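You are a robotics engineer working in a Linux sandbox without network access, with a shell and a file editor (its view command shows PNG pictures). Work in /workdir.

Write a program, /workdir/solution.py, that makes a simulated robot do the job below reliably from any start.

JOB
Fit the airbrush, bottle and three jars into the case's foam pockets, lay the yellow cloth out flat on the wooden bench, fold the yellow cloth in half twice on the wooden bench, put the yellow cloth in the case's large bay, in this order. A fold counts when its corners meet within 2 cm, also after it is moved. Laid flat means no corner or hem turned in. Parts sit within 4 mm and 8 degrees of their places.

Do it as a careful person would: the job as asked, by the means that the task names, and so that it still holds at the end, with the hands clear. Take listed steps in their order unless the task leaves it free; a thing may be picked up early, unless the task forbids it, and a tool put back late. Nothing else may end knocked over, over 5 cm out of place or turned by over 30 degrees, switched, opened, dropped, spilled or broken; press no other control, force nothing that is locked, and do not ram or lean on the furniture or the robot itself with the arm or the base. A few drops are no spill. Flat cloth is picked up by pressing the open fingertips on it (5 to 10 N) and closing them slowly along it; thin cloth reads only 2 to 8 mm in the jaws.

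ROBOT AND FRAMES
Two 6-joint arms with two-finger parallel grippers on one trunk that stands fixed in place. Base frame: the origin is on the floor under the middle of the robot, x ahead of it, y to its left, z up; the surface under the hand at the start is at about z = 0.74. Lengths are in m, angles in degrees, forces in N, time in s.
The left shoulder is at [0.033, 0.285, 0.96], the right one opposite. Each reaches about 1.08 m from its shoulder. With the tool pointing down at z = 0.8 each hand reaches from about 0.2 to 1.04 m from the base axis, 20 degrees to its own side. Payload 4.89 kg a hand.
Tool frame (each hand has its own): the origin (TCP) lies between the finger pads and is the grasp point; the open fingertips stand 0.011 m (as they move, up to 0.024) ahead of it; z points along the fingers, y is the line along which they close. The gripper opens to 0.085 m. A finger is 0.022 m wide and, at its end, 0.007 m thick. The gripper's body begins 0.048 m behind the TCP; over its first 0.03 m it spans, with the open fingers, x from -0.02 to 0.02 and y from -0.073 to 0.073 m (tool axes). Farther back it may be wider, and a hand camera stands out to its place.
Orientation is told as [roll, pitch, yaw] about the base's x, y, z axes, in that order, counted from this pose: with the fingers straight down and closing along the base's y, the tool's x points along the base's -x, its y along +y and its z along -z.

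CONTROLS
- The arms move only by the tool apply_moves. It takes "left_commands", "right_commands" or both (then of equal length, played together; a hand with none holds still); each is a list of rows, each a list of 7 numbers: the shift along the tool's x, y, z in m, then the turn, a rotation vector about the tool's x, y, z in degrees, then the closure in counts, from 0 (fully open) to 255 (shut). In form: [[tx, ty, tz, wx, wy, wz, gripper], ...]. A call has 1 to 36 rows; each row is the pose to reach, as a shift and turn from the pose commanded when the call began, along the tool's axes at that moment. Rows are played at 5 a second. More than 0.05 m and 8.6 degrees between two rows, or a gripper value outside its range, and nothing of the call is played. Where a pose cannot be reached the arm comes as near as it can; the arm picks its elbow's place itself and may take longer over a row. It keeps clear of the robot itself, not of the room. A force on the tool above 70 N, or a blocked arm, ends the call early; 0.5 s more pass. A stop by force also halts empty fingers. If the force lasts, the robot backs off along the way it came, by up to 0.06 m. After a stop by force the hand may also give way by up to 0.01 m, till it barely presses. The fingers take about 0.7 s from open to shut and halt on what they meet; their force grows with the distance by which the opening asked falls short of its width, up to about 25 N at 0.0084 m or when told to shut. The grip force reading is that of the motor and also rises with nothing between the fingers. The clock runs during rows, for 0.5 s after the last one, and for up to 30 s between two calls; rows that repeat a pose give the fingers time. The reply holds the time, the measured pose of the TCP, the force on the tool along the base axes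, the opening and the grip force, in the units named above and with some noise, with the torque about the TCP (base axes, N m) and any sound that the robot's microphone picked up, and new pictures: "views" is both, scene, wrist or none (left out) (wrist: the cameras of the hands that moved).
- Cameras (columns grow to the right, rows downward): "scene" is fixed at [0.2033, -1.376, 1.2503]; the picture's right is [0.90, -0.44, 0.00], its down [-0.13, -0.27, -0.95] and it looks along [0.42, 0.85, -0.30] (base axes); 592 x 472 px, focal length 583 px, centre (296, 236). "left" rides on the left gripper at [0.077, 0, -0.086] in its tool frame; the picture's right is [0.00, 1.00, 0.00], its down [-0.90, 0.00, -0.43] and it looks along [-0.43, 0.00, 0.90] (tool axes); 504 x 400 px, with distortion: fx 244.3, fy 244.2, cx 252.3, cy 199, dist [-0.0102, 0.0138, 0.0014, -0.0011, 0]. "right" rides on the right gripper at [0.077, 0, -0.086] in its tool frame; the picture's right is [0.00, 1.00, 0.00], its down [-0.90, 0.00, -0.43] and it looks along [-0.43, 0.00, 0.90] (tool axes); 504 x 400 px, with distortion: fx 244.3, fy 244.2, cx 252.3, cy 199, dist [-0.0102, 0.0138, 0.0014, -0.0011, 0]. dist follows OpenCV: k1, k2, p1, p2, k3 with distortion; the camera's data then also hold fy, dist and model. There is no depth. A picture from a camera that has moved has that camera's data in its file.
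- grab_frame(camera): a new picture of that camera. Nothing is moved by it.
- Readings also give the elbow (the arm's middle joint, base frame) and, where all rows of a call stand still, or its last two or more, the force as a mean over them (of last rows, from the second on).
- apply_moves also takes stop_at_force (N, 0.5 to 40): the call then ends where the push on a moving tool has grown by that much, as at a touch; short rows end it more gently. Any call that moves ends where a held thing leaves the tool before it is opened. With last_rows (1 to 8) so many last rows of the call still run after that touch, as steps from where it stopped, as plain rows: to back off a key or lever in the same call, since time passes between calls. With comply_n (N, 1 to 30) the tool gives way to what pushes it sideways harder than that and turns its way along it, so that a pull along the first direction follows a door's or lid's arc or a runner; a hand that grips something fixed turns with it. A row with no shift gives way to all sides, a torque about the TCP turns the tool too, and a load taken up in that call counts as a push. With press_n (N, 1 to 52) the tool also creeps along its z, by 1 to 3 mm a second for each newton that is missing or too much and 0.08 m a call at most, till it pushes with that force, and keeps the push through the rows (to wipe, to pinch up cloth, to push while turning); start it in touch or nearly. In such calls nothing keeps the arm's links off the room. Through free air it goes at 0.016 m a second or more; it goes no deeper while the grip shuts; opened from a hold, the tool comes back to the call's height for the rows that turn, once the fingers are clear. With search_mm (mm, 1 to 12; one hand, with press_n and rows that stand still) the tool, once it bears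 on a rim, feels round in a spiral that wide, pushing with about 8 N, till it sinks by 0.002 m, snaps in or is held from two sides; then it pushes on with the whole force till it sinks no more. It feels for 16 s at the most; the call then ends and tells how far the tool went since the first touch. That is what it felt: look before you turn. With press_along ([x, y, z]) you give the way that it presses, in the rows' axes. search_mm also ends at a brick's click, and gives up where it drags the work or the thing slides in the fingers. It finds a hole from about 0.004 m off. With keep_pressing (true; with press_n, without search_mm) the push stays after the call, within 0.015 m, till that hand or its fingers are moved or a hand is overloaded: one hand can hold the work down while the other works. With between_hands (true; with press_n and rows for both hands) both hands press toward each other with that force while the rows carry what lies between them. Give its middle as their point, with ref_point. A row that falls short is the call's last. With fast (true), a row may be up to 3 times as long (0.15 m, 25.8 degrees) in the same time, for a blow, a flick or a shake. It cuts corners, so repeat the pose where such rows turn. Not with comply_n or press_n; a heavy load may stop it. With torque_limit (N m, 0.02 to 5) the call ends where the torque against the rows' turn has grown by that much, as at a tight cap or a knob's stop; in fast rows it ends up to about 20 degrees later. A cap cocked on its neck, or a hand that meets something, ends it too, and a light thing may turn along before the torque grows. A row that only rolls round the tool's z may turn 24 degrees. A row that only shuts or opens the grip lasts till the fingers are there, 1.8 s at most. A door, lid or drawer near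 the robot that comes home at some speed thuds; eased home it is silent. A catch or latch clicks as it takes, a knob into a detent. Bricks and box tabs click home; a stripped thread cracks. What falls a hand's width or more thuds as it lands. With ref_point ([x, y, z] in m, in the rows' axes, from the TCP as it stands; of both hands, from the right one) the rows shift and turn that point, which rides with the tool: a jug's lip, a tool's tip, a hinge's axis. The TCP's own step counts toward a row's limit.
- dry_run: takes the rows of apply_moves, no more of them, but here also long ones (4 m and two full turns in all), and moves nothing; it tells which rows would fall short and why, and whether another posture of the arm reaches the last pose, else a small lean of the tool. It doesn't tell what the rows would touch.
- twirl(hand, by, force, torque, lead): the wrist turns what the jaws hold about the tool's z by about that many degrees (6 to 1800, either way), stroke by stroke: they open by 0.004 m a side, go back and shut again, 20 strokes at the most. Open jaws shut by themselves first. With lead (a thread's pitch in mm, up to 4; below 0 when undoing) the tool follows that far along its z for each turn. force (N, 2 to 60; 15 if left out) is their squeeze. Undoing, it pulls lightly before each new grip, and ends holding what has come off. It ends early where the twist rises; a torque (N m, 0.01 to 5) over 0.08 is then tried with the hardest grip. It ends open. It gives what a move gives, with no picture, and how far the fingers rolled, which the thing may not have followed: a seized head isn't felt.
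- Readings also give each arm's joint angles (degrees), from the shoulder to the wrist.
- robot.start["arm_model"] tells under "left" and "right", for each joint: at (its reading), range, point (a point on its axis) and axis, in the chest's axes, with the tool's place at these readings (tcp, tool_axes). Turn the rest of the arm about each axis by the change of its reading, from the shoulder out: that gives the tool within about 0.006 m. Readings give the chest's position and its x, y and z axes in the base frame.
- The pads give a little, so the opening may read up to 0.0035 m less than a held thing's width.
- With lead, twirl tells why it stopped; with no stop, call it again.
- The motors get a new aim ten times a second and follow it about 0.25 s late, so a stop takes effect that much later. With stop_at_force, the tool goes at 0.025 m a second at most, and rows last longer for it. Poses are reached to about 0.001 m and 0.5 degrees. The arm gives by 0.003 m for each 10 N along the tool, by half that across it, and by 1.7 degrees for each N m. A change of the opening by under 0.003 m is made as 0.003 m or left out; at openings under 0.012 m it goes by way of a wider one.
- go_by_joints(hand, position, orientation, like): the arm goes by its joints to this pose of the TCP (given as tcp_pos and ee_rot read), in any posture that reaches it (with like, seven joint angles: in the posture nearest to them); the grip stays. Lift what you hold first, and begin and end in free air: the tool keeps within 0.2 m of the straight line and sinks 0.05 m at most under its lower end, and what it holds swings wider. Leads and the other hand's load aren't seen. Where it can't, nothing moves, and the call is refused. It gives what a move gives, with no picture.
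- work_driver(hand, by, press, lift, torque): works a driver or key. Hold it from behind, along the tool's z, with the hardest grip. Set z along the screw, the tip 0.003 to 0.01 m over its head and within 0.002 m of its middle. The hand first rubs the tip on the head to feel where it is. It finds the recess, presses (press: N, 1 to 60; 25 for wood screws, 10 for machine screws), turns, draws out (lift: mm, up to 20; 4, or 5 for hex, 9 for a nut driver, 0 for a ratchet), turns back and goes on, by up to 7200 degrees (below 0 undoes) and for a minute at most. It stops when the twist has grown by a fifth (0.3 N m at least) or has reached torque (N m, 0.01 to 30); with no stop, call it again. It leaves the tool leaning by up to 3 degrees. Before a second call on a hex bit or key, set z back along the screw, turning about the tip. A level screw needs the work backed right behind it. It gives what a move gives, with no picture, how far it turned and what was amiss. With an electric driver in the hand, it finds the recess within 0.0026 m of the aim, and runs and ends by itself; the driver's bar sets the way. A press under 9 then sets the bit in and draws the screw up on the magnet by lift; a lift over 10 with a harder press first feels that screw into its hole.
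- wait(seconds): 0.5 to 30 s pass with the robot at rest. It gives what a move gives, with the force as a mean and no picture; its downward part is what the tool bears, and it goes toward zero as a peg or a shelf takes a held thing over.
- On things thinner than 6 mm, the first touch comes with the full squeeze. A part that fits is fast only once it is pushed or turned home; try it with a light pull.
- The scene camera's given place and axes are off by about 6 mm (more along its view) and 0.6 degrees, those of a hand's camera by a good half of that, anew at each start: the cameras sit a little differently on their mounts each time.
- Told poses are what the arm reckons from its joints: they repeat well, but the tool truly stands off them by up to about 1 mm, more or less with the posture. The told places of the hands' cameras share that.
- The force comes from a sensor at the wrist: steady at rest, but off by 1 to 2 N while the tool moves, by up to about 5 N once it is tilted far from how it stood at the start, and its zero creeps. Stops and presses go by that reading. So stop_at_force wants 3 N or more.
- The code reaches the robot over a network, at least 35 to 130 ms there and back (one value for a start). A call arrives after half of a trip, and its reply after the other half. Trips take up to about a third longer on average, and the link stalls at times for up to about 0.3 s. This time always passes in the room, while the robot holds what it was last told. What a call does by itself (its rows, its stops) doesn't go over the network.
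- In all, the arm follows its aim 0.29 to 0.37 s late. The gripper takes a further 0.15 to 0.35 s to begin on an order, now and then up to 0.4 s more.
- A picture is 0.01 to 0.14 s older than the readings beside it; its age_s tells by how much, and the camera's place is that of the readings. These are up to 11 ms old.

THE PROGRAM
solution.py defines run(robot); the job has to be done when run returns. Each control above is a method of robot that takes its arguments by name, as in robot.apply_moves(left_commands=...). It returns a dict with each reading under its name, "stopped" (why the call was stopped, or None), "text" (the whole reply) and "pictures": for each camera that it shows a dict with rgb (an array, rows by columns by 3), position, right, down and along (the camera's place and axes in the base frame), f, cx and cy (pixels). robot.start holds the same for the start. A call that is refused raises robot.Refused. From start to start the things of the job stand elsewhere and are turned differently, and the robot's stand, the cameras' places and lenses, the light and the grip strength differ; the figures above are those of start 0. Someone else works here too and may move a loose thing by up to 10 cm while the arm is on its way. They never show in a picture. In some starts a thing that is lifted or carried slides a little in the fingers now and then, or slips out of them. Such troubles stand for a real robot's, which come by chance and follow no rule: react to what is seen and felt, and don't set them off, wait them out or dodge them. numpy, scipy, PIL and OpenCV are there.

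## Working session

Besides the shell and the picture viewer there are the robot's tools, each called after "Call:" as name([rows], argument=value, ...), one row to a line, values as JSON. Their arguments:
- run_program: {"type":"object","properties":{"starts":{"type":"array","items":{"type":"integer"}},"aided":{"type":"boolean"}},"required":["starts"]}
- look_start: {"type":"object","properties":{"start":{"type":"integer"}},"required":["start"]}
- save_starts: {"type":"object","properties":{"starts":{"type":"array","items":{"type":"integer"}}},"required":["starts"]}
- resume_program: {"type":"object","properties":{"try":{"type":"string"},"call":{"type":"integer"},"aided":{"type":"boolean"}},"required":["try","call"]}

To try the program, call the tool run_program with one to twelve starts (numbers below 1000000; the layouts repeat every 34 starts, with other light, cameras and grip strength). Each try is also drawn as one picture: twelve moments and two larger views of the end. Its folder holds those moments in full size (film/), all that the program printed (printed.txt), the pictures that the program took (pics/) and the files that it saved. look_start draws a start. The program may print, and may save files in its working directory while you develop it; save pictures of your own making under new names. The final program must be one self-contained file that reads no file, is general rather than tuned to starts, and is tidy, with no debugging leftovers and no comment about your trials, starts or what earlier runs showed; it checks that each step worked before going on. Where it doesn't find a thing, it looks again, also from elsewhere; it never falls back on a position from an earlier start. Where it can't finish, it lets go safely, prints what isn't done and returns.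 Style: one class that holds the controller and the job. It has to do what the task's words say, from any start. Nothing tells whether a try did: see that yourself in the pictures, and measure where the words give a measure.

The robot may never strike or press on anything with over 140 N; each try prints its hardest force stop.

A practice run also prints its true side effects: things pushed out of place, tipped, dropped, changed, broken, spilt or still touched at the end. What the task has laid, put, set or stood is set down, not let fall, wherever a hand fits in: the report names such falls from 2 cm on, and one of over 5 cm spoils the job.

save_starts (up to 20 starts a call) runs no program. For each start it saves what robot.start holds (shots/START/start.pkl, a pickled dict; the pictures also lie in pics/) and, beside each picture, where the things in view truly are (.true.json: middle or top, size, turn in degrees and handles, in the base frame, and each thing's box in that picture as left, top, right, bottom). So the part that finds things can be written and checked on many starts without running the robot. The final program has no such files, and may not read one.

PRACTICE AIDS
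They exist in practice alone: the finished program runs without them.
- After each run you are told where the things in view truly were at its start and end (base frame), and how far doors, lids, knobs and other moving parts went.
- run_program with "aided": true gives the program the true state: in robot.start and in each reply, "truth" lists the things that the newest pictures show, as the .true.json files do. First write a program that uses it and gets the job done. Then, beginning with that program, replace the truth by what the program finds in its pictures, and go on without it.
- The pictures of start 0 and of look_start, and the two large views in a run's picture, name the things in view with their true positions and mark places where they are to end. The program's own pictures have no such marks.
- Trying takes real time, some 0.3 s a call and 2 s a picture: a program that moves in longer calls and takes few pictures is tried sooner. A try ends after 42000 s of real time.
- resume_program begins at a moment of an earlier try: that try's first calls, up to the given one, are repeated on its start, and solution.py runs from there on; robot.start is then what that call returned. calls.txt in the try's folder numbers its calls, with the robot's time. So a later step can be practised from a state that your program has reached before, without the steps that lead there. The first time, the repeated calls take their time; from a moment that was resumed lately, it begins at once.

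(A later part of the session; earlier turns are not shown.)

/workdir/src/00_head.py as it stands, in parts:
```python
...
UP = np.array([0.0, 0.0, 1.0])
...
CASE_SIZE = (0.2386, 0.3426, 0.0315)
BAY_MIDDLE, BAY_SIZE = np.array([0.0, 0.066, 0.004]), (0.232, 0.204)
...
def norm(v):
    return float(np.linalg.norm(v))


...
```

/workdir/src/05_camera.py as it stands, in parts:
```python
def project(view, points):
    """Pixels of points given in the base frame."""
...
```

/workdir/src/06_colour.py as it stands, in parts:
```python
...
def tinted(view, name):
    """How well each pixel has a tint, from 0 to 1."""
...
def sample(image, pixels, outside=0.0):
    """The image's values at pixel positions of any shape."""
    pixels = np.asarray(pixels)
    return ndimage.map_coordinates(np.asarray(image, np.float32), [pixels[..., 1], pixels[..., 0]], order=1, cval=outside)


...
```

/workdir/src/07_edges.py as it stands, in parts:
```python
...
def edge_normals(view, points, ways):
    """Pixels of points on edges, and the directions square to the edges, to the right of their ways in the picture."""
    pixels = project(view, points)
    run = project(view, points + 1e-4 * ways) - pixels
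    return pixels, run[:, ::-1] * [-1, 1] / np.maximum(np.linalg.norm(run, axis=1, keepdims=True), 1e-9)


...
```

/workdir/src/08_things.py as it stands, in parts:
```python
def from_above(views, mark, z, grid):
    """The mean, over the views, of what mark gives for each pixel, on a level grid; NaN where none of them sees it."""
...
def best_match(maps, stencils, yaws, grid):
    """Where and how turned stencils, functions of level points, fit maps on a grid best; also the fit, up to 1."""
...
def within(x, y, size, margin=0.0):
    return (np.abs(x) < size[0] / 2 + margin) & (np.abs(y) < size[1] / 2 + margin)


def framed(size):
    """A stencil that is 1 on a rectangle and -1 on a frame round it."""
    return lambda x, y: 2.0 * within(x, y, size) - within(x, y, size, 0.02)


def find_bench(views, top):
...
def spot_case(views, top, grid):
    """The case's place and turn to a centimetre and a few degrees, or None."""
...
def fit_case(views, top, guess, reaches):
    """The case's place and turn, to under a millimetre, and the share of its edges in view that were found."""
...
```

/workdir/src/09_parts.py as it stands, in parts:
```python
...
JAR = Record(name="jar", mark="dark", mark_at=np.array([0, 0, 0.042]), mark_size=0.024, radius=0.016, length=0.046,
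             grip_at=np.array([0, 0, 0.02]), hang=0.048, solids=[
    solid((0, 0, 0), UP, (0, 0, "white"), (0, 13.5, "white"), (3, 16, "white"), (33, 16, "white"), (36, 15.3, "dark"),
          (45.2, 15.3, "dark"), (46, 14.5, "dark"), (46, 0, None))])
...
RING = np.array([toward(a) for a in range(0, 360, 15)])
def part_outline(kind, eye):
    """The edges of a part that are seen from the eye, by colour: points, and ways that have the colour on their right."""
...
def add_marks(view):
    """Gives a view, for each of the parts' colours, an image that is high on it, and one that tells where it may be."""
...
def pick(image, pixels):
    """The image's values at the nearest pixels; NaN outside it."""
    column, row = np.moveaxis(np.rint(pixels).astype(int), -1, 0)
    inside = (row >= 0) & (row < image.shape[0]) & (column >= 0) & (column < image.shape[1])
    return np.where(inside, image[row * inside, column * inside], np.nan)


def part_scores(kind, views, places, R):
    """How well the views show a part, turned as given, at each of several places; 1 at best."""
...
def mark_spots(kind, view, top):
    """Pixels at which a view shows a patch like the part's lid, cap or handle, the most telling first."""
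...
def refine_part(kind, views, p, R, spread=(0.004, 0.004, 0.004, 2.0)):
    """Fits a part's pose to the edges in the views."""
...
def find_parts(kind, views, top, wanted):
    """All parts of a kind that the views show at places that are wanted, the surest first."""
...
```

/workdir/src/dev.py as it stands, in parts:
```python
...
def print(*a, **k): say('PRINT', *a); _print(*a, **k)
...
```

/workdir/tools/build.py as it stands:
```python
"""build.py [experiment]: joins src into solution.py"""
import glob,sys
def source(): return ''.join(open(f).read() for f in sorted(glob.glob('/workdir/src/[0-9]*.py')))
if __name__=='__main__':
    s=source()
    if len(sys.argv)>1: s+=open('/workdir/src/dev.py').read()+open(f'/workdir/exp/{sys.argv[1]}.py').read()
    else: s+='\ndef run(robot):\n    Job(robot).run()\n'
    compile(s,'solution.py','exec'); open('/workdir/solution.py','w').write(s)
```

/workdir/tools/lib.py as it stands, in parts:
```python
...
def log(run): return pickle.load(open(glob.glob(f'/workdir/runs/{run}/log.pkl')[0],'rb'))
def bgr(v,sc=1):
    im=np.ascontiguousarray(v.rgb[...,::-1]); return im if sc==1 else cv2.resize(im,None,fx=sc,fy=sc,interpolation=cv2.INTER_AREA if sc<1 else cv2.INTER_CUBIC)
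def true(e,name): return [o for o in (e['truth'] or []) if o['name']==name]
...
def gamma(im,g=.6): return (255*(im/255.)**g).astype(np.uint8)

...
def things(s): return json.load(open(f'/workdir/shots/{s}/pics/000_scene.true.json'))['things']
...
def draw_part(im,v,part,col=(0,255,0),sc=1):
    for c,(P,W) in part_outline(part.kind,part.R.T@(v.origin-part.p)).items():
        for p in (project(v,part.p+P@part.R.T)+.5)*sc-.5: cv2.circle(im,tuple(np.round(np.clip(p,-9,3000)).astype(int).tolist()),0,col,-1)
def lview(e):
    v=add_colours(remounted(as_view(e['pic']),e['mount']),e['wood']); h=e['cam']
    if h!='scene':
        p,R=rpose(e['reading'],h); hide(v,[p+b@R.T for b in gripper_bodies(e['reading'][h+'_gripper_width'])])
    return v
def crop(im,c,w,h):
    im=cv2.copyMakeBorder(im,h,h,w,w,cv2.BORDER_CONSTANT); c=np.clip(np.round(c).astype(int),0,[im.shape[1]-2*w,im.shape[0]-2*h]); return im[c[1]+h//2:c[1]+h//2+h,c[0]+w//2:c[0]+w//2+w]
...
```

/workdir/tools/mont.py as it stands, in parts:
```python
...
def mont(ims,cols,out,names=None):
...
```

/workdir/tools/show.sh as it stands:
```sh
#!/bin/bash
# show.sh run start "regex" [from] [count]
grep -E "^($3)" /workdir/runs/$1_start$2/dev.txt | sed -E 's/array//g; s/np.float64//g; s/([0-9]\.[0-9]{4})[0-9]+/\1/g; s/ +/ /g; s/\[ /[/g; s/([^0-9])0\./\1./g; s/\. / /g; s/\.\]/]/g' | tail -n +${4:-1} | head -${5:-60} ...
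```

```bash
cd /workdir && ls runs | tail -30; for s in 0 1 2 8 13 17; do echo "== $s"; W=140 tools/show.sh 011 $s "CASE|SITS|EMPTY|PRINT|TIME|LOWER" 1 34; done
```

```text
008_start12
008_start148
008_start38
008_start46
008_start6
008_start80
009_start0
009_start1
009_start10
009_start11
009_start2
009_start3
009_start4
009_start5
009_start6
009_start7
009_start8
009_start9
010_start0
010_start1
010_start2
010_start3
010_start5
010_start7
011_start0
011_start1
011_start13
011_start17
011_start2
011_start8
== 0
CASE [.6116 -.2961 159.423 ] .7 [-.4 .9] .4
CASE [.6117 -.296 159.3948] .66 [-.3 1 ] .4
LOWER -1.5 [.3 -.1 1.2]
CASE [.6114 -.2961 159.3012] .57 [-.6 .9] .3
SITS 0 True airbrush .84 at [.661 -.176 .762] tilt 1 err [.4 -.2 2.6] true tilt 2 off [-.5 .4 1.1]
LOWER -.4 [-.9 1 -.3]
CASE [.6113 -.2956 159.7715] .52 [-.7 1.4] .8
LOWER -.9 [.5 .1 .6]
CASE [.612 -.296 159.4398] .54 [ 1] .4
SITS 1 True bottle .78 at [.557 -.202 .795] tilt 0 err [-  1.5] true tilt 0 off [-.4 1.2 - ]
CASE [.6116 -.2959 159.8166] .38 [-.4 1.1] .8
LOWER -.7 [-.1  1.1]
CASE [.612 -.296 159.3092] .52 [ 1] .3
SITS 2 True jar .31 at [.612 -.226 .776] tilt 0 err [-.2 .4 1.4] true tilt 0 off [-1.1 .5 -.1]
CASE [.6117 -.2947 159.4072] .49 [-.3 2.3] .4
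LOWER 9.3 [.3 .1  ]
CASE [.6118 -.2937 159.5195] .45 [.8 1.3] .5
SITS 3 True jar .34 at [.665 -.244 .776] tilt 1 err [-.4 1.4 .7] true tilt 0 off [-.1 -.3 -.8]
LOWER 2.4 [-.8 1.5 -.6]
CASE [.6106 -.2899 157.7057] .28 [-.4 5.1] -1.3
LOWER -.2 [.3 .1 1.4]
PRINT trying again: the jar couldn't be put where it was to go
CASE [.611 -.2939 159.2178] .5 [ 1.1] .2
CASE [.6109 -.2896 157.6882] .29 [-.1 5.4] -1.3
LOWER -.6 [.4 .4 .7]
PRINT trying again: the jar couldn't be put where it was to go
CASE [.6112 -.294 159.2221] .48 [.2 1 ] .2
CASE [.6104 -.2902 157.9107] .32 [-.6 4.8] -1.1
LOWER -1.1 [-.2 -.2 1.7]
CASE [.611 -.2936 159.331 ] .37 [ 1.4] .3
SITS 4 True jar .37 at [.716 -.261 .775] tilt 0 err [-.6 1.7 -.1] true tilt 0 off [.2 1.8 -1.6]
CASE [.6114 -.2934 159.3604] .49 [.4 1.6] .4
SITS 0 True airbrush .74 at [.661 -.173 .759] tilt 3 err [-.4 1.2 - ] true tilt 2 off [-1.2 1.1 -1.5]
SITS 1 True bottle .76 at [.556 -.199 .794] tilt 1 err [-.6 2.1 - ] true tilt 0 off [-.5 1.6 -1.5]
== 1
CASE [.5972 -.1518 5.6459] .69 [-.8 -2.8] .6
LOWER -.3 [.1 .2 .6]
CASE [.5972 -.1503 5.6248] .52 [-.8 -1.3] .6
LOWER -.7 [.7 .2 .2]
CASE [.5969 -.1513 5.5054] .54 [-1.1 -1.3] .5
SITS 0 True airbrush .76 at [.606 -.282 .76 ] tilt 2 err [-.3 .2 .7] true tilt 2 off [1.3 -.9 -.8]
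CASE [.5982 -.1505 5.3879] .49 [.2 -.5] .4
LOWER -1.8 [.5  .7]
CASE [.5987 -.1514 5.4773] .52 [.7 -1.4] .5
SITS 2 True jar .40 at [.629 -.214 .774] tilt 1 err [1.1 -.1 -1.3] true tilt 0 off [.3 .4 -2.8]
LOWER .0 [1 -.5 .8]
LOWER -1.1 [-1.9 .6 .4]
LOWER 3.1 [-.1 .4 .6]
LOWER -.2 [-2  .3]
LOWER 30.1 [-.1 .2  ]
LOWER 26.4 [.1  -.7]
LOWER 22.8 [.7 -.5 1.1]
LOWER 25.0 [.7 .6 -.5]
LOWER 30.8 [.6 .6 -.7]
LOWER 23.0 [1.3 -.1 2.1]
LOWER 23.0 [.3 .3 2.7]
LOWER 31.1 [.6 -.1 -.7]
LOWER 29.9 [.4 .3 -.2]
LOWER 23.1 [.6 -.5 2.2]
LOWER 30.9 [.1 .4 -.7]
PRINT ERR Trouble('not every part is in its pocket')
TIME 1716 {'apply_moves': 1284, 'wait': 221, 'grab_frame': 79} cpu 100 pictures 92
== 2
CASE [.4526 -.2594 184.1747] .71 [-2.4 .6] .2
LOWER -1.4 [1 -.5 .6]
CASE [.4552 -.2567 -175.8599] .61 [.2 3.3] .1
LOWER 5.3 [ .2 -1 ]
CASE [.4569 -.256 -175.7486] .54 [.9 3 ] .3
SITS 0 True airbrush .74 at [.452 -.127 .758] tilt 1 err [1 3.4 -.6] true tilt 2 off [-.2 -.2 -2.1]
LOWER .3 [3.6 -.7 .2]
CASE [.4567 -.2562 -175.5145] .54 [.7 2.8] .5
LOWER -1.4 [  .5]
CASE [.4563 -.2564 -175.8746] .52 [.3 2.6] .1
SITS 1 True bottle .66 at [.368 -.194 .795] tilt 0 err [-.2 1.9 .6] true tilt 0 off [ .8 -.9]
LOWER .6 [1.5 -.9 -.4]
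LOWER -.6 [-.3 .8 .9]
CASE [.4552 -.2568 -175.4613] .54 [-.8 2.2] .5
LOWER -1.9 [.9 -1 1.1]
CASE [.456 -.2586 -175.739 ] .37 [ .4] .3
SITS 2 False jar .18 at [.427 -.194 .774] tilt 1 err [.5 .2 -.9] true tilt 0 off [-.8 1 -2.4]
PRINT trying again: the jar has moved
CASE [.4531 -.2584 184.0421] .54 [-2.9 .6] .0
PRINT trying again: the jar was lost on the way
CASE [.4529 -.2582 183.9248] .51 [-3.1 .8] -.1
PRINT trying again: the jar was lost on the way
CASE [.453 -.2584 184.0509] .56 [-3 .6] .1
LOWER -1.3 [-.1 .8 .7]
PRINT trying again: the jar has moved
CASE [.4534 -.2583 184.0649] .52 [-2.6 .7] .1
PRINT ERR SystemError('real time is up')
TIME 1801 {'apply_moves': 1210, 'wait': 267, 'grab_frame': 114} cpu 172 pictures 117
== 8
CASE [.4619 -.1611 10.7034] .65 [-3.1 .9] -.3
LOWER .1 [-.8 .1 .3]
CASE [.4649 -.162 10.4933] .39 [-.1  ] -.5
LOWER -1.6 [.3 .5 .2]
CASE [.4637 -.1614 10.7437] .47 [-1.3 .6] -.3
SITS 0 True airbrush .83 at [.483 -.29 .758] tilt 3 err [-2.3 .2 -.7] true tilt 2 off [-.2 -.2 -2.2]
CASE [.4641 -.1624 11.2599] .57 [-.9 -.4] .3
LOWER -1.3 [-.5 .8 2.8]
CASE [.4644 -.1622 10.6997] .51 [-.6 -.2] -.3
SITS 1 True bottle .74 at [.56 -.213 .794] tilt 1 err [-1 -1.1 -.3] true tilt 0 off [.7  -1.8]
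CASE [.4633 -.1618 11.4224] .59 [-1.7 .2] .4
LOWER -1.2 [.7 -.5 1.4]
CASE [.4641 -.162 10.7026] .48 [-.9 - ] -.3
SITS 2 True jar .30 at [.5 -.221 .773] tilt 0 err [-1.2 -.5 -1.5] true tilt 0 off [ .7 -3 ]
LOWER -.6 [.4 1.3 1.5]
LOWER -1.5 [1.7 .9 .4]
CASE [.4635 -.1618 10.6635] .46 [-1.5 .2] -.3
LOWER -1.7 [.9 .1 .5]
CASE [.462 -.1605 10.8294] .35 [-2 1.5] -.2
SITS 3 False jar .25 at [.443 -.232 .775] tilt 1 err [-1 -.2 -.5] true tilt 0 off [- -1.2 -2 ]
PRINT trying again: the jar has moved
CASE [.461 -.1612 10.7181] .39 [-3 .8] -.3
LOWER -1.2 [.9 1.6 1.1]
CASE [.4626 -.1613 10.7015] .41 [-1.4 .7] -.3
LOWER 35.5 [.3 -.2  ]
CASE [.4629 -.1615 10.6899] .33 [-1.1 .5] -.3
LOWER 34.9 [.5 -.4 2.7]
LOWER -6.5 [.1 .2 -.5]
PRINT trying again: the jar couldn't be put where it was to go
CASE [.461 -.1613 10.6942] .41 [-3 .7] -.3
CASE [.4628 -.1621 10.6514] .34 [-1.2 -.1] -.3
LOWER 35.4 [.1 -.2 -.6]
CASE [.463 -.1618 10.6783] .32 [-1 .2] -.3
LOWER 35.2 [.7 -.3 2.4]
== 13
CASE [.6065 -.2243 253.7901] .78 [-1.5 -.3] -.2
CASE [.6088 -.2229 -106.4182] .57 [.8 1.1] -.4
LOWER -2.0 [.1 -.1 .1]
CASE [.6091 -.2249 -106.2473] .57 [.1 -.9] -.2
SITS 0 True airbrush .80 at [.487 -.183 .76 ] tilt 8 err [.1 -.2 1.3] true tilt 2 off [1.1 .7 -.2]
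LOWER 2.5 [1 1.1 .6]
LOWER .5 [.5 -2.6 -1.2]
CASE [.6089 -.2212 -105.9897] .57 [-.1 2.8] .0
LOWER 8.4 [-.2 -.2 -.5]
CASE [.6111 -.2224 -107.5292] .48 [.1 2.6] .5
SITS 1 True bottle .62 at [.52 -.282 .795] tilt 0 err [ 2.8 .6] true tilt 0 off [-1.3 -.3 -.9]
LOWER .2 [.3  .3]
LOWER -1.3 [1.8 .7 2.1]
CASE [.6113 -.2217 -107.1177] .54 [.3 3.3] .9
LOWER 8.3 [-.2 -.4 .1]
CASE [.6125 -.2212 -108.4577] .47 [.5 3.8] .5
SITS 2 False jar .21 at [.541 -.223 .775] tilt 0 err [.5 2.7 -.1] true tilt 0 off [-1.2 -.2 -1.6]
PRINT trying again: the jar has moved
CASE [.6098 -.2245 251.3533] .58 [-2.2 .5] .4
PRINT trying again: the jar was lost on the way
CASE [.6097 -.2246 251.3312] .59 [-2.3 .4] .3
CASE [.6109 -.2217 -108.4115] .31 [-1.1 3.3] .6
LOWER 44.2 [.6 .4 3.3]
CASE [.611 -.222 -108.4314] .35 [-1 3] .6
LOWER 44.0 [-.3 .2 4.7]
LOWER -.5 [1 .1 .4]
PRINT trying again: the jar couldn't be put where it was to go
CASE [.6099 -.2247 251.3701] .58 [-2.1 .3] .4
PRINT ERR SystemError('real time is up')
TIME 1801 {'apply_moves': 1264, 'wait': 227, 'grab_frame': 93} cpu 177 pictures 105
== 17
PRINT trying again: the case isn't to be seen
PRINT trying again: the case isn't to be seen
PRINT trying again: the case isn't to be seen
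PRINT trying again: the case isn't to be seen
PRINT trying again: the case isn't to be seen
PRINT trying again: the case isn't to be seen
PRINT trying again: the case isn't to be seen
PRINT trying again: the case isn't to be seen
PRINT trying again: the case isn't to be seen
PRINT trying again: the case isn't to be seen
PRINT trying again: the case isn't to be seen
PRINT trying again: the case isn't to be seen
PRINT trying again: the case isn't to be seen
PRINT trying again: the case isn't to be seen
PRINT trying again: the case isn't to be seen
PRINT trying again: the case isn't to be seen
PRINT trying again: the case isn't to be seen
PRINT trying again: the case isn't to be seen
PRINT trying again: the case isn't to be seen
PRINT trying again: the case isn't to be seen
PRINT trying again: the case isn't to be seen
PRINT trying again: the case isn't to be seen
PRINT ERR Trouble('not every part is in its pocket')
TIME 871 {'apply_moves': 369, 'wait': 299, 'grab_frame': 126} cpu 65 pictures 136
```

```bash
cd /workdir && rm -f v/a.png && cat > /tmp/a.py <<'E'
import sys; sys.path.insert(0,'/workdir/tools')
from lib import *
L=log('011_start17')
print([ (e['cam'],e['tag']) for e in L[:12]])
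V=[lview(e) for e in L[4:10]]
print([v.wood for v in V])
mont([bgr(v) for v in V],'/workdir/v/a.png',3) if False else None
im=np.vstack([np.hstack([bgr(v) for v in V[k::2]]) for k in (0,1)]); cv2.imwrite('/workdir/v/a.png',im)
b=find_bench(V,.74); grid=b.grid; top=.74; views=V
dull = lambda view: np.maximum(tinted(view, "case"), tinted(view, "grey")) * (view.light < 0.68)
maps = [from_above(views, lambda view: np.maximum(dull(view), tinted(view, "orange")) - 0.5 * tinted(view, "wood"), top + 0.024, grid),
            from_above(views, lambda view: tinted(view, "case") - tinted(view, "grey") - tinted(view, "orange"), top + 0.02, grid)]
halves = lambda x, y: 0.5 * within(x, y, CASE_SIZE) * np.sign(y - BAY_MIDDLE[1] + BAY_SIZE[1] / 2)
print(best_match(maps, [framed(CASE_SIZE), halves], range(0, 360, 4), grid))
print([ (o['centre'],o['yaw']) for o in things(17) if o['name']=='airbrush case'], b.near,b.far,b.right,b.left)
g=spot_case(V,.74,grid); print(g)
if g is not None: print(fit_case(V,.74,g,(6,4,2,2)))
E
python3 /tmp/a.py; cat tools/mont.py
```

```text
[('left', 'sweep calibrate'), ('right', 'sweep calibrate'), ('left', 'sweep calibrate'), ('right', 'sweep calibrate'), ('left', 'sweep survey'), ('right', 'sweep survey'), ('left', 'sweep survey'), ('right', 'sweep survey'), ('left', 'sweep survey'), ('right', 'sweep survey'), ('left', 'sweep survey'), ('right', 'sweep survey')]
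[(np.float64(0.17748026549816132), np.float64(-0.29213687777519226), 127.07984924316406), (np.float64(0.15), np.float64(-0.32), np.float64(120.0)), (np.float64(0.17748026549816132), np.float64(-0.29213687777519226), 117.04414367675781), (np.float64(0.15), np.float64(-0.32), np.float64(120.0)), (np.float64(0.17748026549816132), np.float64(-0.29213687777519226), 121.35686492919922), (np.float64(0.15), np.float64(-0.32), np.float64(120.0))]
(np.float32(0.15031624), array([0.553, 0.865, 0.   ]), 24)
[([0.581, -0.252, 0.755], -165.0)] 0.349 1.139 -0.01100000000000001 1.1789999999999998
None
"""mont.py out cols scale files..."""
import sys,cv2,numpy as np,os
def mont(ims,cols,out,names=None):
    h=max(i.shape[0] for i in ims); w=max(i.shape[1] for i in ims)
    rows=(len(ims)+cols-1)//cols; S=np.zeros((rows*h,cols*w,3),np.uint8)
    for k,i in enumerate(ims):
        i=i.copy()
        if i.ndim==2: i=np.dstack([i]*3)
        if names: cv2.putText(i,str(names[k]),(3,14),0,.45,(255,255,255),3); cv2.putText(i,str(names[k]),(3,14),0,.45,(0,0,200),1)
        S[k//cols*h:k//cols*h+i.shape[0],k%cols*w:k%cols*w+i.shape[1]]=i
    cv2.imwrite(out,S)
if __name__=='__main__':
    sc=float(sys.argv[3]); fs=sys.argv[4:]
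    ims=[cv2.imread(f) for f in fs]
    ims=[cv2.resize(i,(int(504*sc),int(400*sc)),interpolation=cv2.INTER_AREA if sc<1 else cv2.INTER_CUBIC) for i in ims]
    mont(ims,int(sys.argv[2]),sys.argv[1],[os.path.basename(f)[:-4] for f in fs])
```

View /workdir/v/a.png

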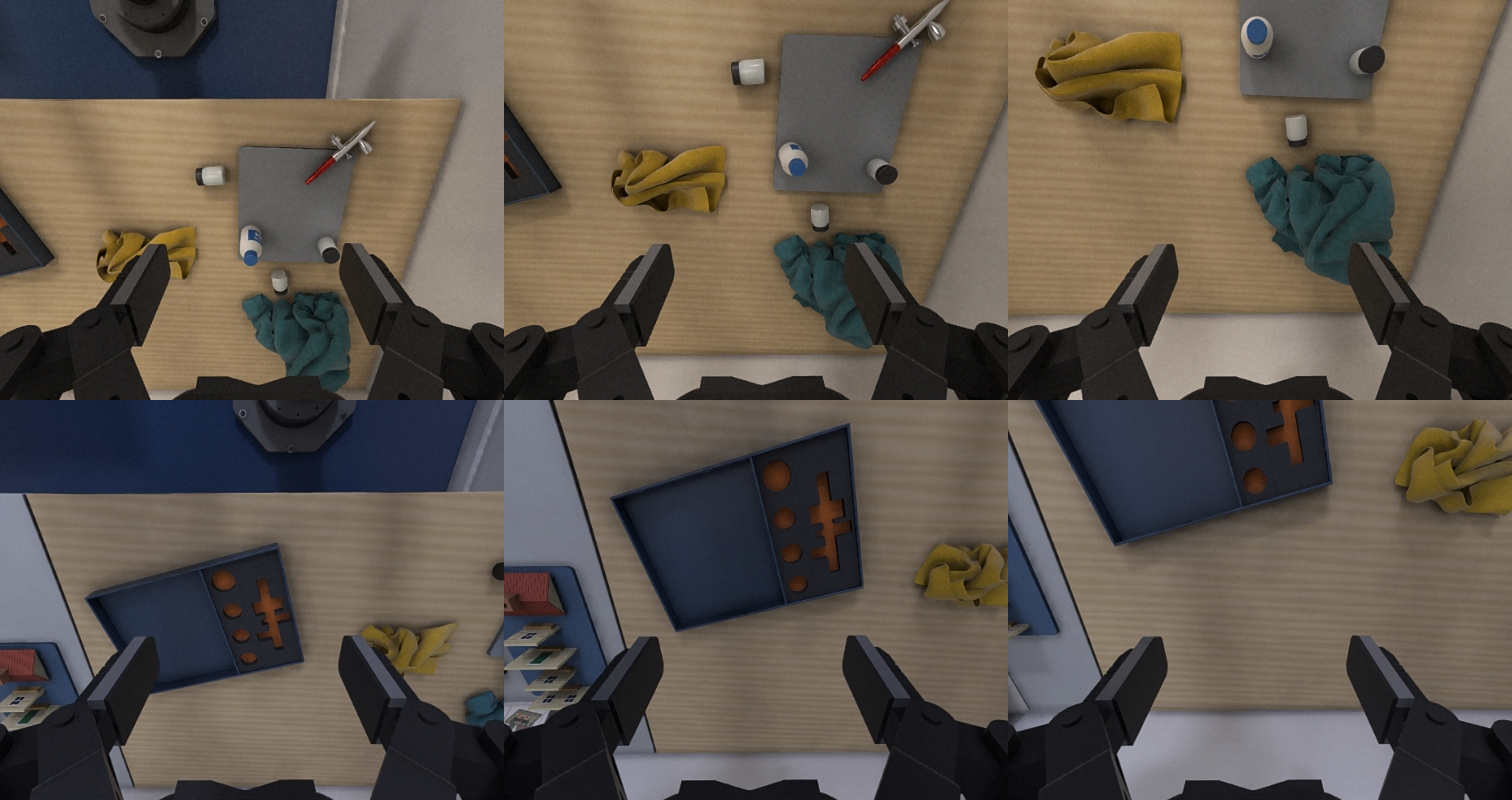

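Call:
save_starts(starts=[34,35,36,37,38,39,40,41,42,43,44,45,46,47,48,49,50,51,52,53])

```text
shots/34: start.pkl, pics/000_scene.true.json, pics/000_right.true.json, pics/000_left.true.json
shots/35: start.pkl, pics/000_scene.true.json, pics/000_right.true.json, pics/000_left.true.json
shots/36: start.pkl, pics/000_scene.true.json, pics/000_right.true.json, pics/000_left.true.json
shots/37: start.pkl, pics/000_scene.true.json, pics/000_right.true.json, pics/000_left.true.json
shots/38: start.pkl, pics/000_scene.true.json, pics/000_right.true.json, pics/000_left.true.json
shots/39: start.pkl, pics/000_scene.true.json, pics/000_right.true.json, pics/000_left.true.json
shots/40: start.pkl, pics/000_scene.true.json, pics/000_right.true.json, pics/000_left.true.json
shots/41: start.pkl, pics/000_scene.true.json, pics/000_right.true.json, pics/000_left.true.json
shots/42: start.pkl, pics/000_scene.true.json, pics/000_right.true.json, pics/000_left.true.json
shots/43: start.pkl, pics/000_scene.true.json, pics/000_right.true.json, pics/000_left.true.json
shots/44: start.pkl, pics/000_scene.true.json, pics/000_right.true.json, pics/000_left.true.json
shots/45: start.pkl, pics/000_scene.true.json, pics/000_right.true.json, pics/000_left.true.json
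shots/46: start.pkl, pics/000_scene.true.json, pics/000_right.true.json, pics/000_left.true.json
shots/47: start.pkl, pics/000_scene.true.json, pics/000_right.true.json, pics/000_left.true.json
shots/48: start.pkl, pics/000_scene.true.json, pics/000_right.true.json, pics/000_left.true.json
shots/49: start.pkl, pics/000_scene.true.json, pics/000_right.true.json, pics/000_left.true.json
shots/50: start.pkl, pics/000_scene.true.json, pics/000_right.true.json, pics/000_left.true.json
shots/51: start.pkl, pics/000_scene.true.json, pics/000_right.true.json, pics/000_left.true.json
shots/52: start.pkl, pics/000_scene.true.json, pics/000_right.true.json, pics/000_left.true.json
shots/53: start.pkl, pics/000_scene.true.json, pics/000_right.true.json, pics/000_left.true.json
```

```bash
cd /workdir; W=220 tools/show.sh 011 1 "SEARCH|INSPECT|TAKE|LOWER|SITS|PRINT" 1 40
```

```text
SEARCH 0 ['airbrush .86 at [.443 .42 .755] tilt 0 err [-.1 -.1  ] true tilt 2', 'bottle .79 at [.532 .353 .79 ] tilt 0 err [.8 -.3  ] true tilt 0', 'jar .77 at [.579 .496 .771] tilt 0 err [.3 -.7  ] true tilt 0', 'jar .6
INSPECT [.443 .42 .755] ['airbrush .89 at [.443 .42 .755] tilt 0 err [-.1 .2  ] true tilt 2', 'jar .42 at [.534 .36 .764] tilt 90 err [-44.8 -137.3 -7 ] true tilt 0']
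TAKE airbrush .89 at [.443 .42 .755] tilt 0 err [-.1 .2  ] true tilt 2 left slant 0 gap .011
LOWER -.3 [.1 .2 .6]
INSPECT [.465 .17 .747] ['airbrush .75 at [.465 .169 .747] tilt 0 err [.3 -.6  ] true tilt 2']
TAKE airbrush .75 at [.465 .169 .747] tilt 0 err [.3 -.6  ] true tilt 2 right slant 0 gap .011
LOWER -.7 [.7 .2 .2]
SITS 0 True airbrush .76 at [.606 -.282 .76 ] tilt 2 err [-.3 .2 .7] true tilt 2 off [1.3 -.9 -.8]
INSPECT [.579 .496 .771] ['jar .61 at [.559 .584 .756] tilt 90 err [.3 -.3  ] true tilt 90', 'jar .61 at [.579 .497 .771] tilt 0 err [.6 -.3  ] true tilt 0']
TAKE jar .61 at [.579 .497 .771] tilt 0 err [.6 -.3  ] true tilt 0 left slant 0 gap .033
LOWER -1.8 [.5  .7]
SITS 2 True jar .40 at [.629 -.214 .774] tilt 1 err [1.1 -.1 -1.3] true tilt 0 off [.3 .4 -2.8]
INSPECT [.559 .584 .756] ['jar .71 at [.56 .583 .756] tilt 90 err [1.1 -.7  ] true tilt 90', 'jar .70 at [.461 .577 .756] tilt 90 err [.7 -.3  ] true tilt 90']
TAKE jar .71 at [.56 .583 .756] tilt 90 err [1.1 -.7  ] true tilt 90 left slant 110 gap .025
LOWER .0 [1 -.5 .8]
INSPECT [.482 .11 .756] ['jar .60 at [.483 .111 .756] tilt 90 err [1.5 1.1  ] true tilt 90']
TAKE jar .60 at [.483 .111 .756] tilt 90 err [1.5 1.1  ] true tilt 90 left slant 55 gap .017
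LOWER -1.1 [-1.9 .6 .4]
INSPECT [.505 .11 .763] []
INSPECT [.461 .577 .756] ['jar .58 at [.46 .576 .756] tilt 90 err [.4 -.7  ] true tilt 90']
TAKE jar .58 at [.46 .576 .756] tilt 90 err [.4 -.7  ] true tilt 90 left slant 90 gap .022
LOWER 3.1 [-.1 .4 .6]
INSPECT [.482 .11 .756] ['jar .59 at [.481 .11 .756] tilt 90 err [1.3 .5  ] true tilt 90']
TAKE jar .59 at [.481 .11 .756] tilt 90 err [1.3 .5  ] true tilt 90 left slant 55 gap .018
LOWER -.2 [-2  .3]
INSPECT [.505 .11 .763] []
INSPECT [.534 .36 .764] ['bottle .65 at [.531 .354 .79 ] tilt 0 err [.5 1.3  ] true tilt 0']
INSPECT [.531 .354 .79 ] ['bottle .70 at [.531 .354 .79 ] tilt 0 err [.3 1.2  ] true tilt 0']
TAKE bottle .70 at [.531 .354 .79 ] tilt 0 err [.3 1.2  ] true tilt 0 left slant 0 gap .091
LOWER 30.1 [-.1 .2  ]
INSPECT [.505 .11 .782] ['bottle .79 at [.505 .11 .828] tilt 0 err [.4 -.4 .5] true tilt 0']
TAKE bottle .79 at [.505 .11 .828] tilt 0 err [.4 -.4 .5] true tilt 0 left slant 0 gap .117
LOWER 26.4 [.1  -.7]
INSPECT [.505 .11 .782] ['bottle .75 at [.505 .11 .829] tilt 1 err [.7 .2 1 ] true tilt 0']
TAKE bottle .75 at [.505 .11 .829] tilt 1 err [.7 .2 1 ] true tilt 0 left slant 0 gap .117
LOWER 22.8 [.7 -.5 1.1]
INSPECT [.505 .11 .782] ['bottle .74 at [.504 .11 .829] tilt 1 err [1.7 .3 1 ] true tilt 0']
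TAKE bottle .74 at [.504 .11 .829] tilt 1 err [1.7 .3 1 ] true tilt 0 left slant 0 gap .117
LOWER 25.0 [.7 .6 -.5]
INSPECT [.505 .11 .782] ['bottle .74 at [.504 .11 .829] tilt 1 err [.8 -.5 1 ] true tilt 0']
```

```bash
cd /workdir && rm -f v/a.png && grep -nE "INSPECT|look" runs/011_start1/dev.txt | sed -n 28,60p | cut -c1-110; cat > /tmp/a.py <<'E'
import sys; sys.path.insert(0,'/workdir/tools')
from lib import *
L=log('011_start1')
idx=[k for k,e in enumerate(L) if 'inspect' in e['tag']]
print(idx)
E
python3 /tmp/a.py
```

```text
94:  look 24 right close_up check_pockets call 104
96:  look 25 right close_up check_pockets call 107
101:  look 26 left close_up inspect call 111
103:  look 27 left close_up inspect call 114
104:INSPECT [0.559 0.584 0.756] ['jar 0.71 at [0.56  0.583 0.756] tilt 90 err [ 1.1 -0.7  0. ] true tilt 90', 
109:  look 28 left take take call 119
115:  look 29 left bring set_down call 126
124:  look 30 left close_up inspect call 136
126:  look 31 left close_up inspect call 139
127:INSPECT [0.482 0.11  0.756] ['jar 0.60 at [0.483 0.111 0.756] tilt 90 err [1.5 1.1 0. ] true tilt 90']
132:  look 32 left take take call 144
138:  look 33 left bring set_down call 150
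147:  look 34 left close_up inspect call 160
149:  look 35 left close_up inspect call 163
150:INSPECT [0.505 0.11  0.763] []
154:  look 36 left close_up inspect call 168
156:  look 37 left close_up inspect call 171
157:INSPECT [0.461 0.577 0.756] ['jar 0.58 at [0.46  0.576 0.756] tilt 90 err [ 0.4 -0.7  0. ] true tilt 90']
162:  look 38 left take take call 176
168:  look 39 left bring set_down call 183
177:  look 40 left close_up inspect call 193
179:  look 41 left close_up inspect call 196
180:INSPECT [0.482 0.11  0.756] ['jar 0.59 at [0.481 0.11  0.756] tilt 90 err [1.3 0.5 0. ] true tilt 90']
185:  look 42 left take take call 201
191:  look 43 left bring set_down call 207
200:  look 44 left close_up inspect call 217
202:  look 45 left close_up inspect call 220
203:INSPECT [0.505 0.11  0.763] []
207:  look 46 left close_up inspect call 225
209:  look 47 left close_up inspect call 228
210:INSPECT [0.534 0.36  0.764] ['bottle 0.65 at [0.531 0.354 0.79 ] tilt 0 err [0.5 1.3 0. ] true tilt 0']
213:  look 48 left close_up inspect call 232
215:  look 49 left close_up inspect call 235
[10, 11, 14, 15, 20, 21, 26, 27, 30, 31, 34, 35, 36, 37, 40, 41, 44, 45, 46, 47, 48, 49, 52, 53, 56, 57, 60, 61, 64, 65, 68, 69, 72, 73, 76, 77, 80, 81, 84, 85, 88, 89]
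```

```bash
cd /workdir && rm -f v/a.png && cat > /tmp/a.py <<'E'
import sys; sys.path.insert(0,'/workdir/tools')
from lib import *
L=log('011_start1')
I=[33,34,35,43,44,45]
mont([bgr(lview(L[k])) for k in I],3,'/workdir/v/a.png',[f"{k} {L[k]['tag']}" for k in I])
for k in (34,44,52): print([(o['centre'],o['tilt']) for o in true(L[k],'mixing jar')])
V=[add_marks(lview(L[k])) for k in (34,35)]
c=np.array(true(L[34],'mixing jar')[0]['centre'])
for o in true(L[34],'mixing jar'):
    c=np.array(o['centre'])
    if o['tilt']<10:
        p=refine_part(JAR,V,c-.023*UP,np.eye(3)); print(c,p.score,p.p,[part_scores(JAR,[v],p.p[None],p.R) for v in V]); print([ (project(v,c+.02*UP),mark_spots(JAR,v,.74)[:8]) for v in V])
print([(p.score,p.p) for p in find_parts(JAR,V,.74,lambda p:True)])
E
python3 /tmp/a.py
```

```text
[([0.46, 0.577, 0.756], 90), ([0.505, 0.11, 0.763], 0), ([0.628, -0.214, 0.775], 0)]
[([0.505, 0.111, 0.763], 0), ([0.539, 0.11, 0.763], 0), ([0.628, -0.214, 0.775], 0)]
[([0.505, 0.111, 0.763], 0), ([0.539, 0.11, 0.763], 0), ([0.628, -0.214, 0.775], 0)]
[0.505 0.11  0.763] 0.23049952655161868 [0.50604898 0.11039224 0.73996899] [array([0.20048164]), array([0.25170518])]
[(array([252.67207489, 114.80128503]), array([[253., 122.],
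       [356., 157.],
       [376., 128.],
       [395.,  99.],
       [181., 257.],
       [218., 293.],
       [159., 332.],
       [466.,   0.]])), (array([249.5768594 , 235.07798205]), array([[463.,  81.],
       [318., 273.],
       [358., 220.],
       [404., 159.],
       [164., 336.],
       [245., 234.],
       [216., 331.],
       [ 15., 173.]]))]
[ 0.628 -0.214  0.775] 0.0 [ 0.628 -0.214  0.752] [array([0.]), array([0.])]
[(array([777.53997332, 197.50999253]), array([[253., 122.],
       [356., 157.],
       [376., 128.],
       [395.,  99.],
       [181., 257.],
       [218., 293.],
       [159., 332.],
       [466.,   0.]])), (array([637.33815117, 297.23107218]), array([[463.,  81.],
       [318., 273.],
       [358., 220.],
       [404., 159.],
       [164., 336.],
       [245., 234.],
       [216., 331.],
       [ 15., 173.]]))]
[]
```

View /workdir/v/a.png

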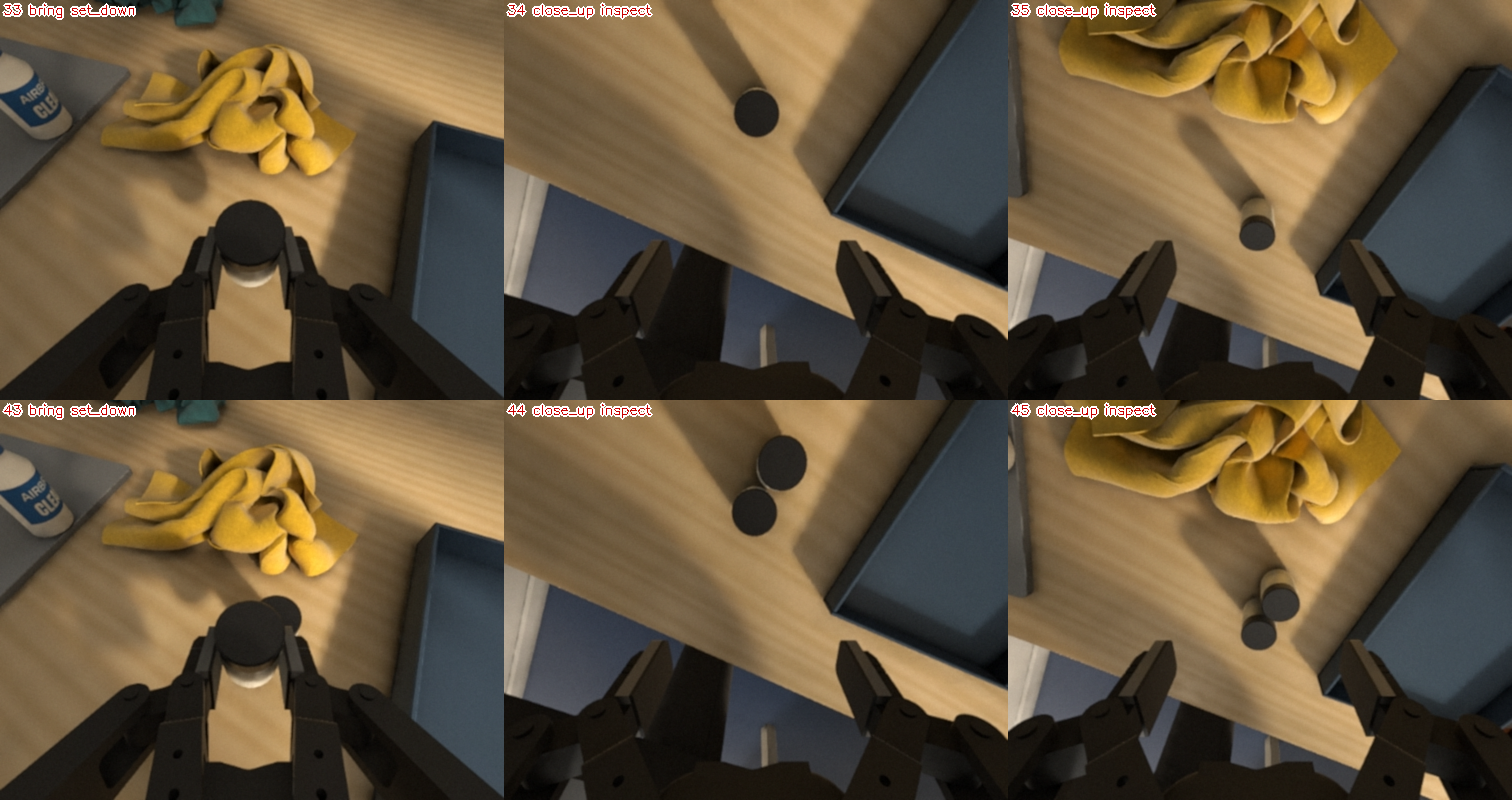

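```bash
cd /workdir && cat tools/t_close.py tools/t_survey.py; cat > /tmp/a.py <<'E'
import sys; sys.path.insert(0,'/workdir/tools')
from lib import *
# colour of jar lids, by start and camera
for r in sorted(glob.glob('/workdir/runs/01[01]_start*')):
    try: L=pickle.load(open(r+'/log.pkl','rb'))
    except Exception as e: print(r,e); continue
    out={}
    for e in L[::2]:
        if e['cam']=='scene' or not ('inspect' in e['tag'] or 'check' in e['tag']): continue
        v=lview(e)
        for o in true(e,'mixing jar'):
            c=np.array(o['centre'])
            if o['tilt']<10 and norm(c-v.origin)<.3:
                px=project(v,c+.023*UP+.008*RING)
                if (sample(v.seen,px)>.99).all(): out.setdefault(e['cam'],[]).append([sample(x,px).mean() for x in (v.red,v.blue,v.light)])
    for c,a in out.items(): a=np.array(a); print(r[-12:],c,len(a),'red',np.percentile(a[:,0],[5,50,95]).round(2),'blue',np.percentile(a[:,1],[5,50,95]).round(2),'light',np.percentile(a[:,2],[5,50,95]).round(2))
    del L
E
python3 /tmp/a.py
```

```text
exec(open('/workdir/tools/lib.py').read()); import time
KIND={'airbrush':AIRBRUSH,'mixing jar':JAR,'cleaner bottle':BOTTLE}; ims=[]
for s in map(int,sys.argv[2:]):
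    t=time.time(); L=log(f'009_start{s}'); out=''
    for i,e in enumerate(L):
        if not e['tag'].startswith('over'): continue
        n=e['tag'][5:]; k=KIND[n]; V=[cview(e,s),cview(L[i+1],s)]; at=np.array(L[i+1]['reading']['left_tcp_pos'])
        o=min([o for o in things(s) if o['name']==n],key=lambda o:norm((o['centre']-at)[:2]))
        P=find_parts(k,V,.74,lambda q:norm((q-at)[:2])<.08)
        if not P: out+=f' {k.name[0]} NONE;'; continue
        p=min(P,key=lambda p:norm(middle_of(p)-o['centre'])); yaw=wrap(heading(p.R[:,0])-o['yaw']) if k is AIRBRUSH else 0
        out+=f" {k.name[0]} {p.score:.2f}{[round(q.score,2) for q in P if q is not p] or ''} {((middle_of(p)-o['centre'])*1e3).round(1)} {np.degrees(np.arccos(p.R[2,2])):.0f}/{o['tilt']} {round(yaw,1) or ''};"
        if p.score<.62:
          for v in V:
            im=gamma(bgr(v,2),.7); draw_part(im,v,p,sc=2); c=np.clip((project(v,middle_of(p))*2).astype(int),110,690); ims.append(im[c[1]-110:c[1]+110,c[0]-110:c[0]+110])
    print(s,out.replace('[ ','[').replace('  ',' ').replace('0.','.'),'t %.1f'%(time.time()-t))
pickle.dump(ims,open(f'/tmp/ims{sys.argv[1]}.pkl','wb'))
exec(open('/workdir/tools/lib.py').read()); import time
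KIND={'airbrush':AIRBRUSH,'mixing jar':JAR,'cleaner bottle':BOTTLE}; ims=[]
for s in map(int,sys.argv[1:]):
    t=time.time(); L=log(f'009_start{s}'); V=[cview(e,s) for e in L if e['tag']=='survey']; T=things(s); get=lambda n:[o for o in T if o['name']==n]
    b=find_bench(V,.74); B=get('wooden bench')[0]['top']; bo=find_board(V,.74,b.grid); o=get('airbrush board')[0]; c=spot_case(V,.74,b.grid); c2,q=fit_case(V,.74,c,(6,4,2,2)); oc=get('airbrush case')[0]; tc=np.r_[oc['centre'][:2],oc['yaw']]
    sh=find_heap(V,lambda v:tinted(v,'teal'),.74,.1,b.grid); f=lambda d:np.r_[d[:2]*1e3,wrap(d[2])].round(1)
    print(s,'bench',np.round([b.near+.395-B[0],b.left-.595-B[1]],3),'board',((bo.middle-o['centre'])[:2]*1e3).round(0),(bo.yaw-o['yaw']+90)%180-90,'case',f(c-tc),f(c2-tc),round(q,2),'shirt',(sh.middle-B)[:2].round(2),sh.half.round(2),'t %.1f'%(time.time()-t))
    cb=box_at(c2[:2],c2[2],CASE_SIZE,0); out=''
    for n,k in KIND.items():
        for p in find_parts(k,V,.74,lambda q:b.near<q[0]<b.far and b.right<q[1]<b.left and outside(cb,q)>0):
            d=[middle_of(p)-o['centre'] for o in get(n)]; i=np.argmin(np.linalg.norm(d,axis=1))
            out+=f" {k.name[0]} {p.score:.2f} {(d[i]*1e3).round(0).astype(int)} {np.degrees(np.arccos(p.R[2,2])):.0f}/{get(n)[i]['tilt']};"
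    print('  ',out.replace('[ ','[').replace('  ',' '),'t %.1f'%(time.time()-t))
s/011_start0 left 5 red [-0.13 -0.12 -0.11] blue [0.24 0.27 0.27] light [0.3  0.33 0.51]
s/011_start0 right 11 red [-0.12 -0.12 -0.11] blue [0.25 0.26 0.27] light [0.29 0.35 0.4 ]
s/011_start1 left 25 red [-0.71 -0.37 -0.13] blue [0.26 0.45 0.73] light [0.34 0.49 0.71]
s/011_start1 right 1 red [-0.12 -0.12 -0.12] blue [0.26 0.26 0.26] light [0.37 0.37 0.37]
/011_start13 left 5 red [-0.15 -0.13 -0.12] blue [0.23 0.24 0.25] light [0.28 0.3  0.34]
/011_start13 right 2 red [-0.14 -0.14 -0.14] blue [0.26 0.27 0.27] light [0.25 0.27 0.29]
s/011_start2 left 6 red [-0.13 -0.12 -0.11] blue [0.24 0.26 0.28] light [0.33 0.36 0.42]
s/011_start2 right 1 red [-0.12 -0.12 -0.12] blue [0.27 0.27 0.27] light [0.3 0.3 0.3]
s/011_start8 left 4 red [-0.14 -0.13 -0.12] blue [0.23 0.25 0.27] light [0.27 0.29 0.32]
s/011_start8 right 5 red [-0.14 -0.14 -0.13] blue [0.26 0.26 0.27] light [0.25 0.29 0.34]
```

```bash
cd /workdir && rm -f v/a.png && cat > /tmp/a.py <<'E'
import sys; sys.path.insert(0,'/workdir/tools')
from lib import *
L=log('011_start1')
V=[add_marks(lview(L[k])) for k in (34,35)]
c=np.array([0.505,0.11,0.763]); p=refine_part(JAR,V,c-.023*UP,np.eye(3)); ims=[]
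for view in V:
    middle=p.p; R=p.R; wide = max(1.5, 0.002 * view.fx / norm(view.origin - middle))
    for colour, (points, ways) in part_outline(JAR, R.T @ (view.origin - middle)).items():
        level, likely = view.marks[colour]
        across = wide * edge_normals(view, middle + points @ R.T, ways @ R.T)[1]
        pixels = project(view, middle + points @ R.T)
        step = pick(level, pixels + across) - pick(level, pixels - across)
        print(colour,len(step),np.round(np.nanmean(step),2),np.round(np.nanmean(pick(likely,pixels+across)),2),[np.nanmean(pick(x,pixels+across)).round(2) for x in (view.red,view.blue,view.light)])
    im=gamma(bgr(view,4),.8); draw_part(im,view,p,sc=4); ims.append(crop(im,project(view,c)*4,400,400))
mont(ims,2,'/workdir/v/a.png'); print(p.p,p.R[:,2],[v.wood for v in V])
E
python3 /tmp/a.py
```

```text
dark 30 1.16 0.66 [np.float64(-0.06), np.float64(0.14), np.float32(0.36)]
white 68 -0.09 0.06 [np.float64(-0.04), np.float64(0.09), np.float32(0.6)]
dark 30 1.27 0.51 [np.float64(-0.04), np.float64(0.07), np.float32(0.51)]
white 46 0.14 0.18 [np.float64(-0.03), np.float64(0.03), np.float32(1.09)]
[0.50604898 0.11039224 0.73996899] [-0.01395221  0.00867299  0.99986505] [(np.float64(0.20515359938144684), np.float64(-0.37829169631004333), 97.94482421875), (np.float64(0.20515359938144684), np.float64(-0.37829169631004333), 100.7614517211914)]
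```

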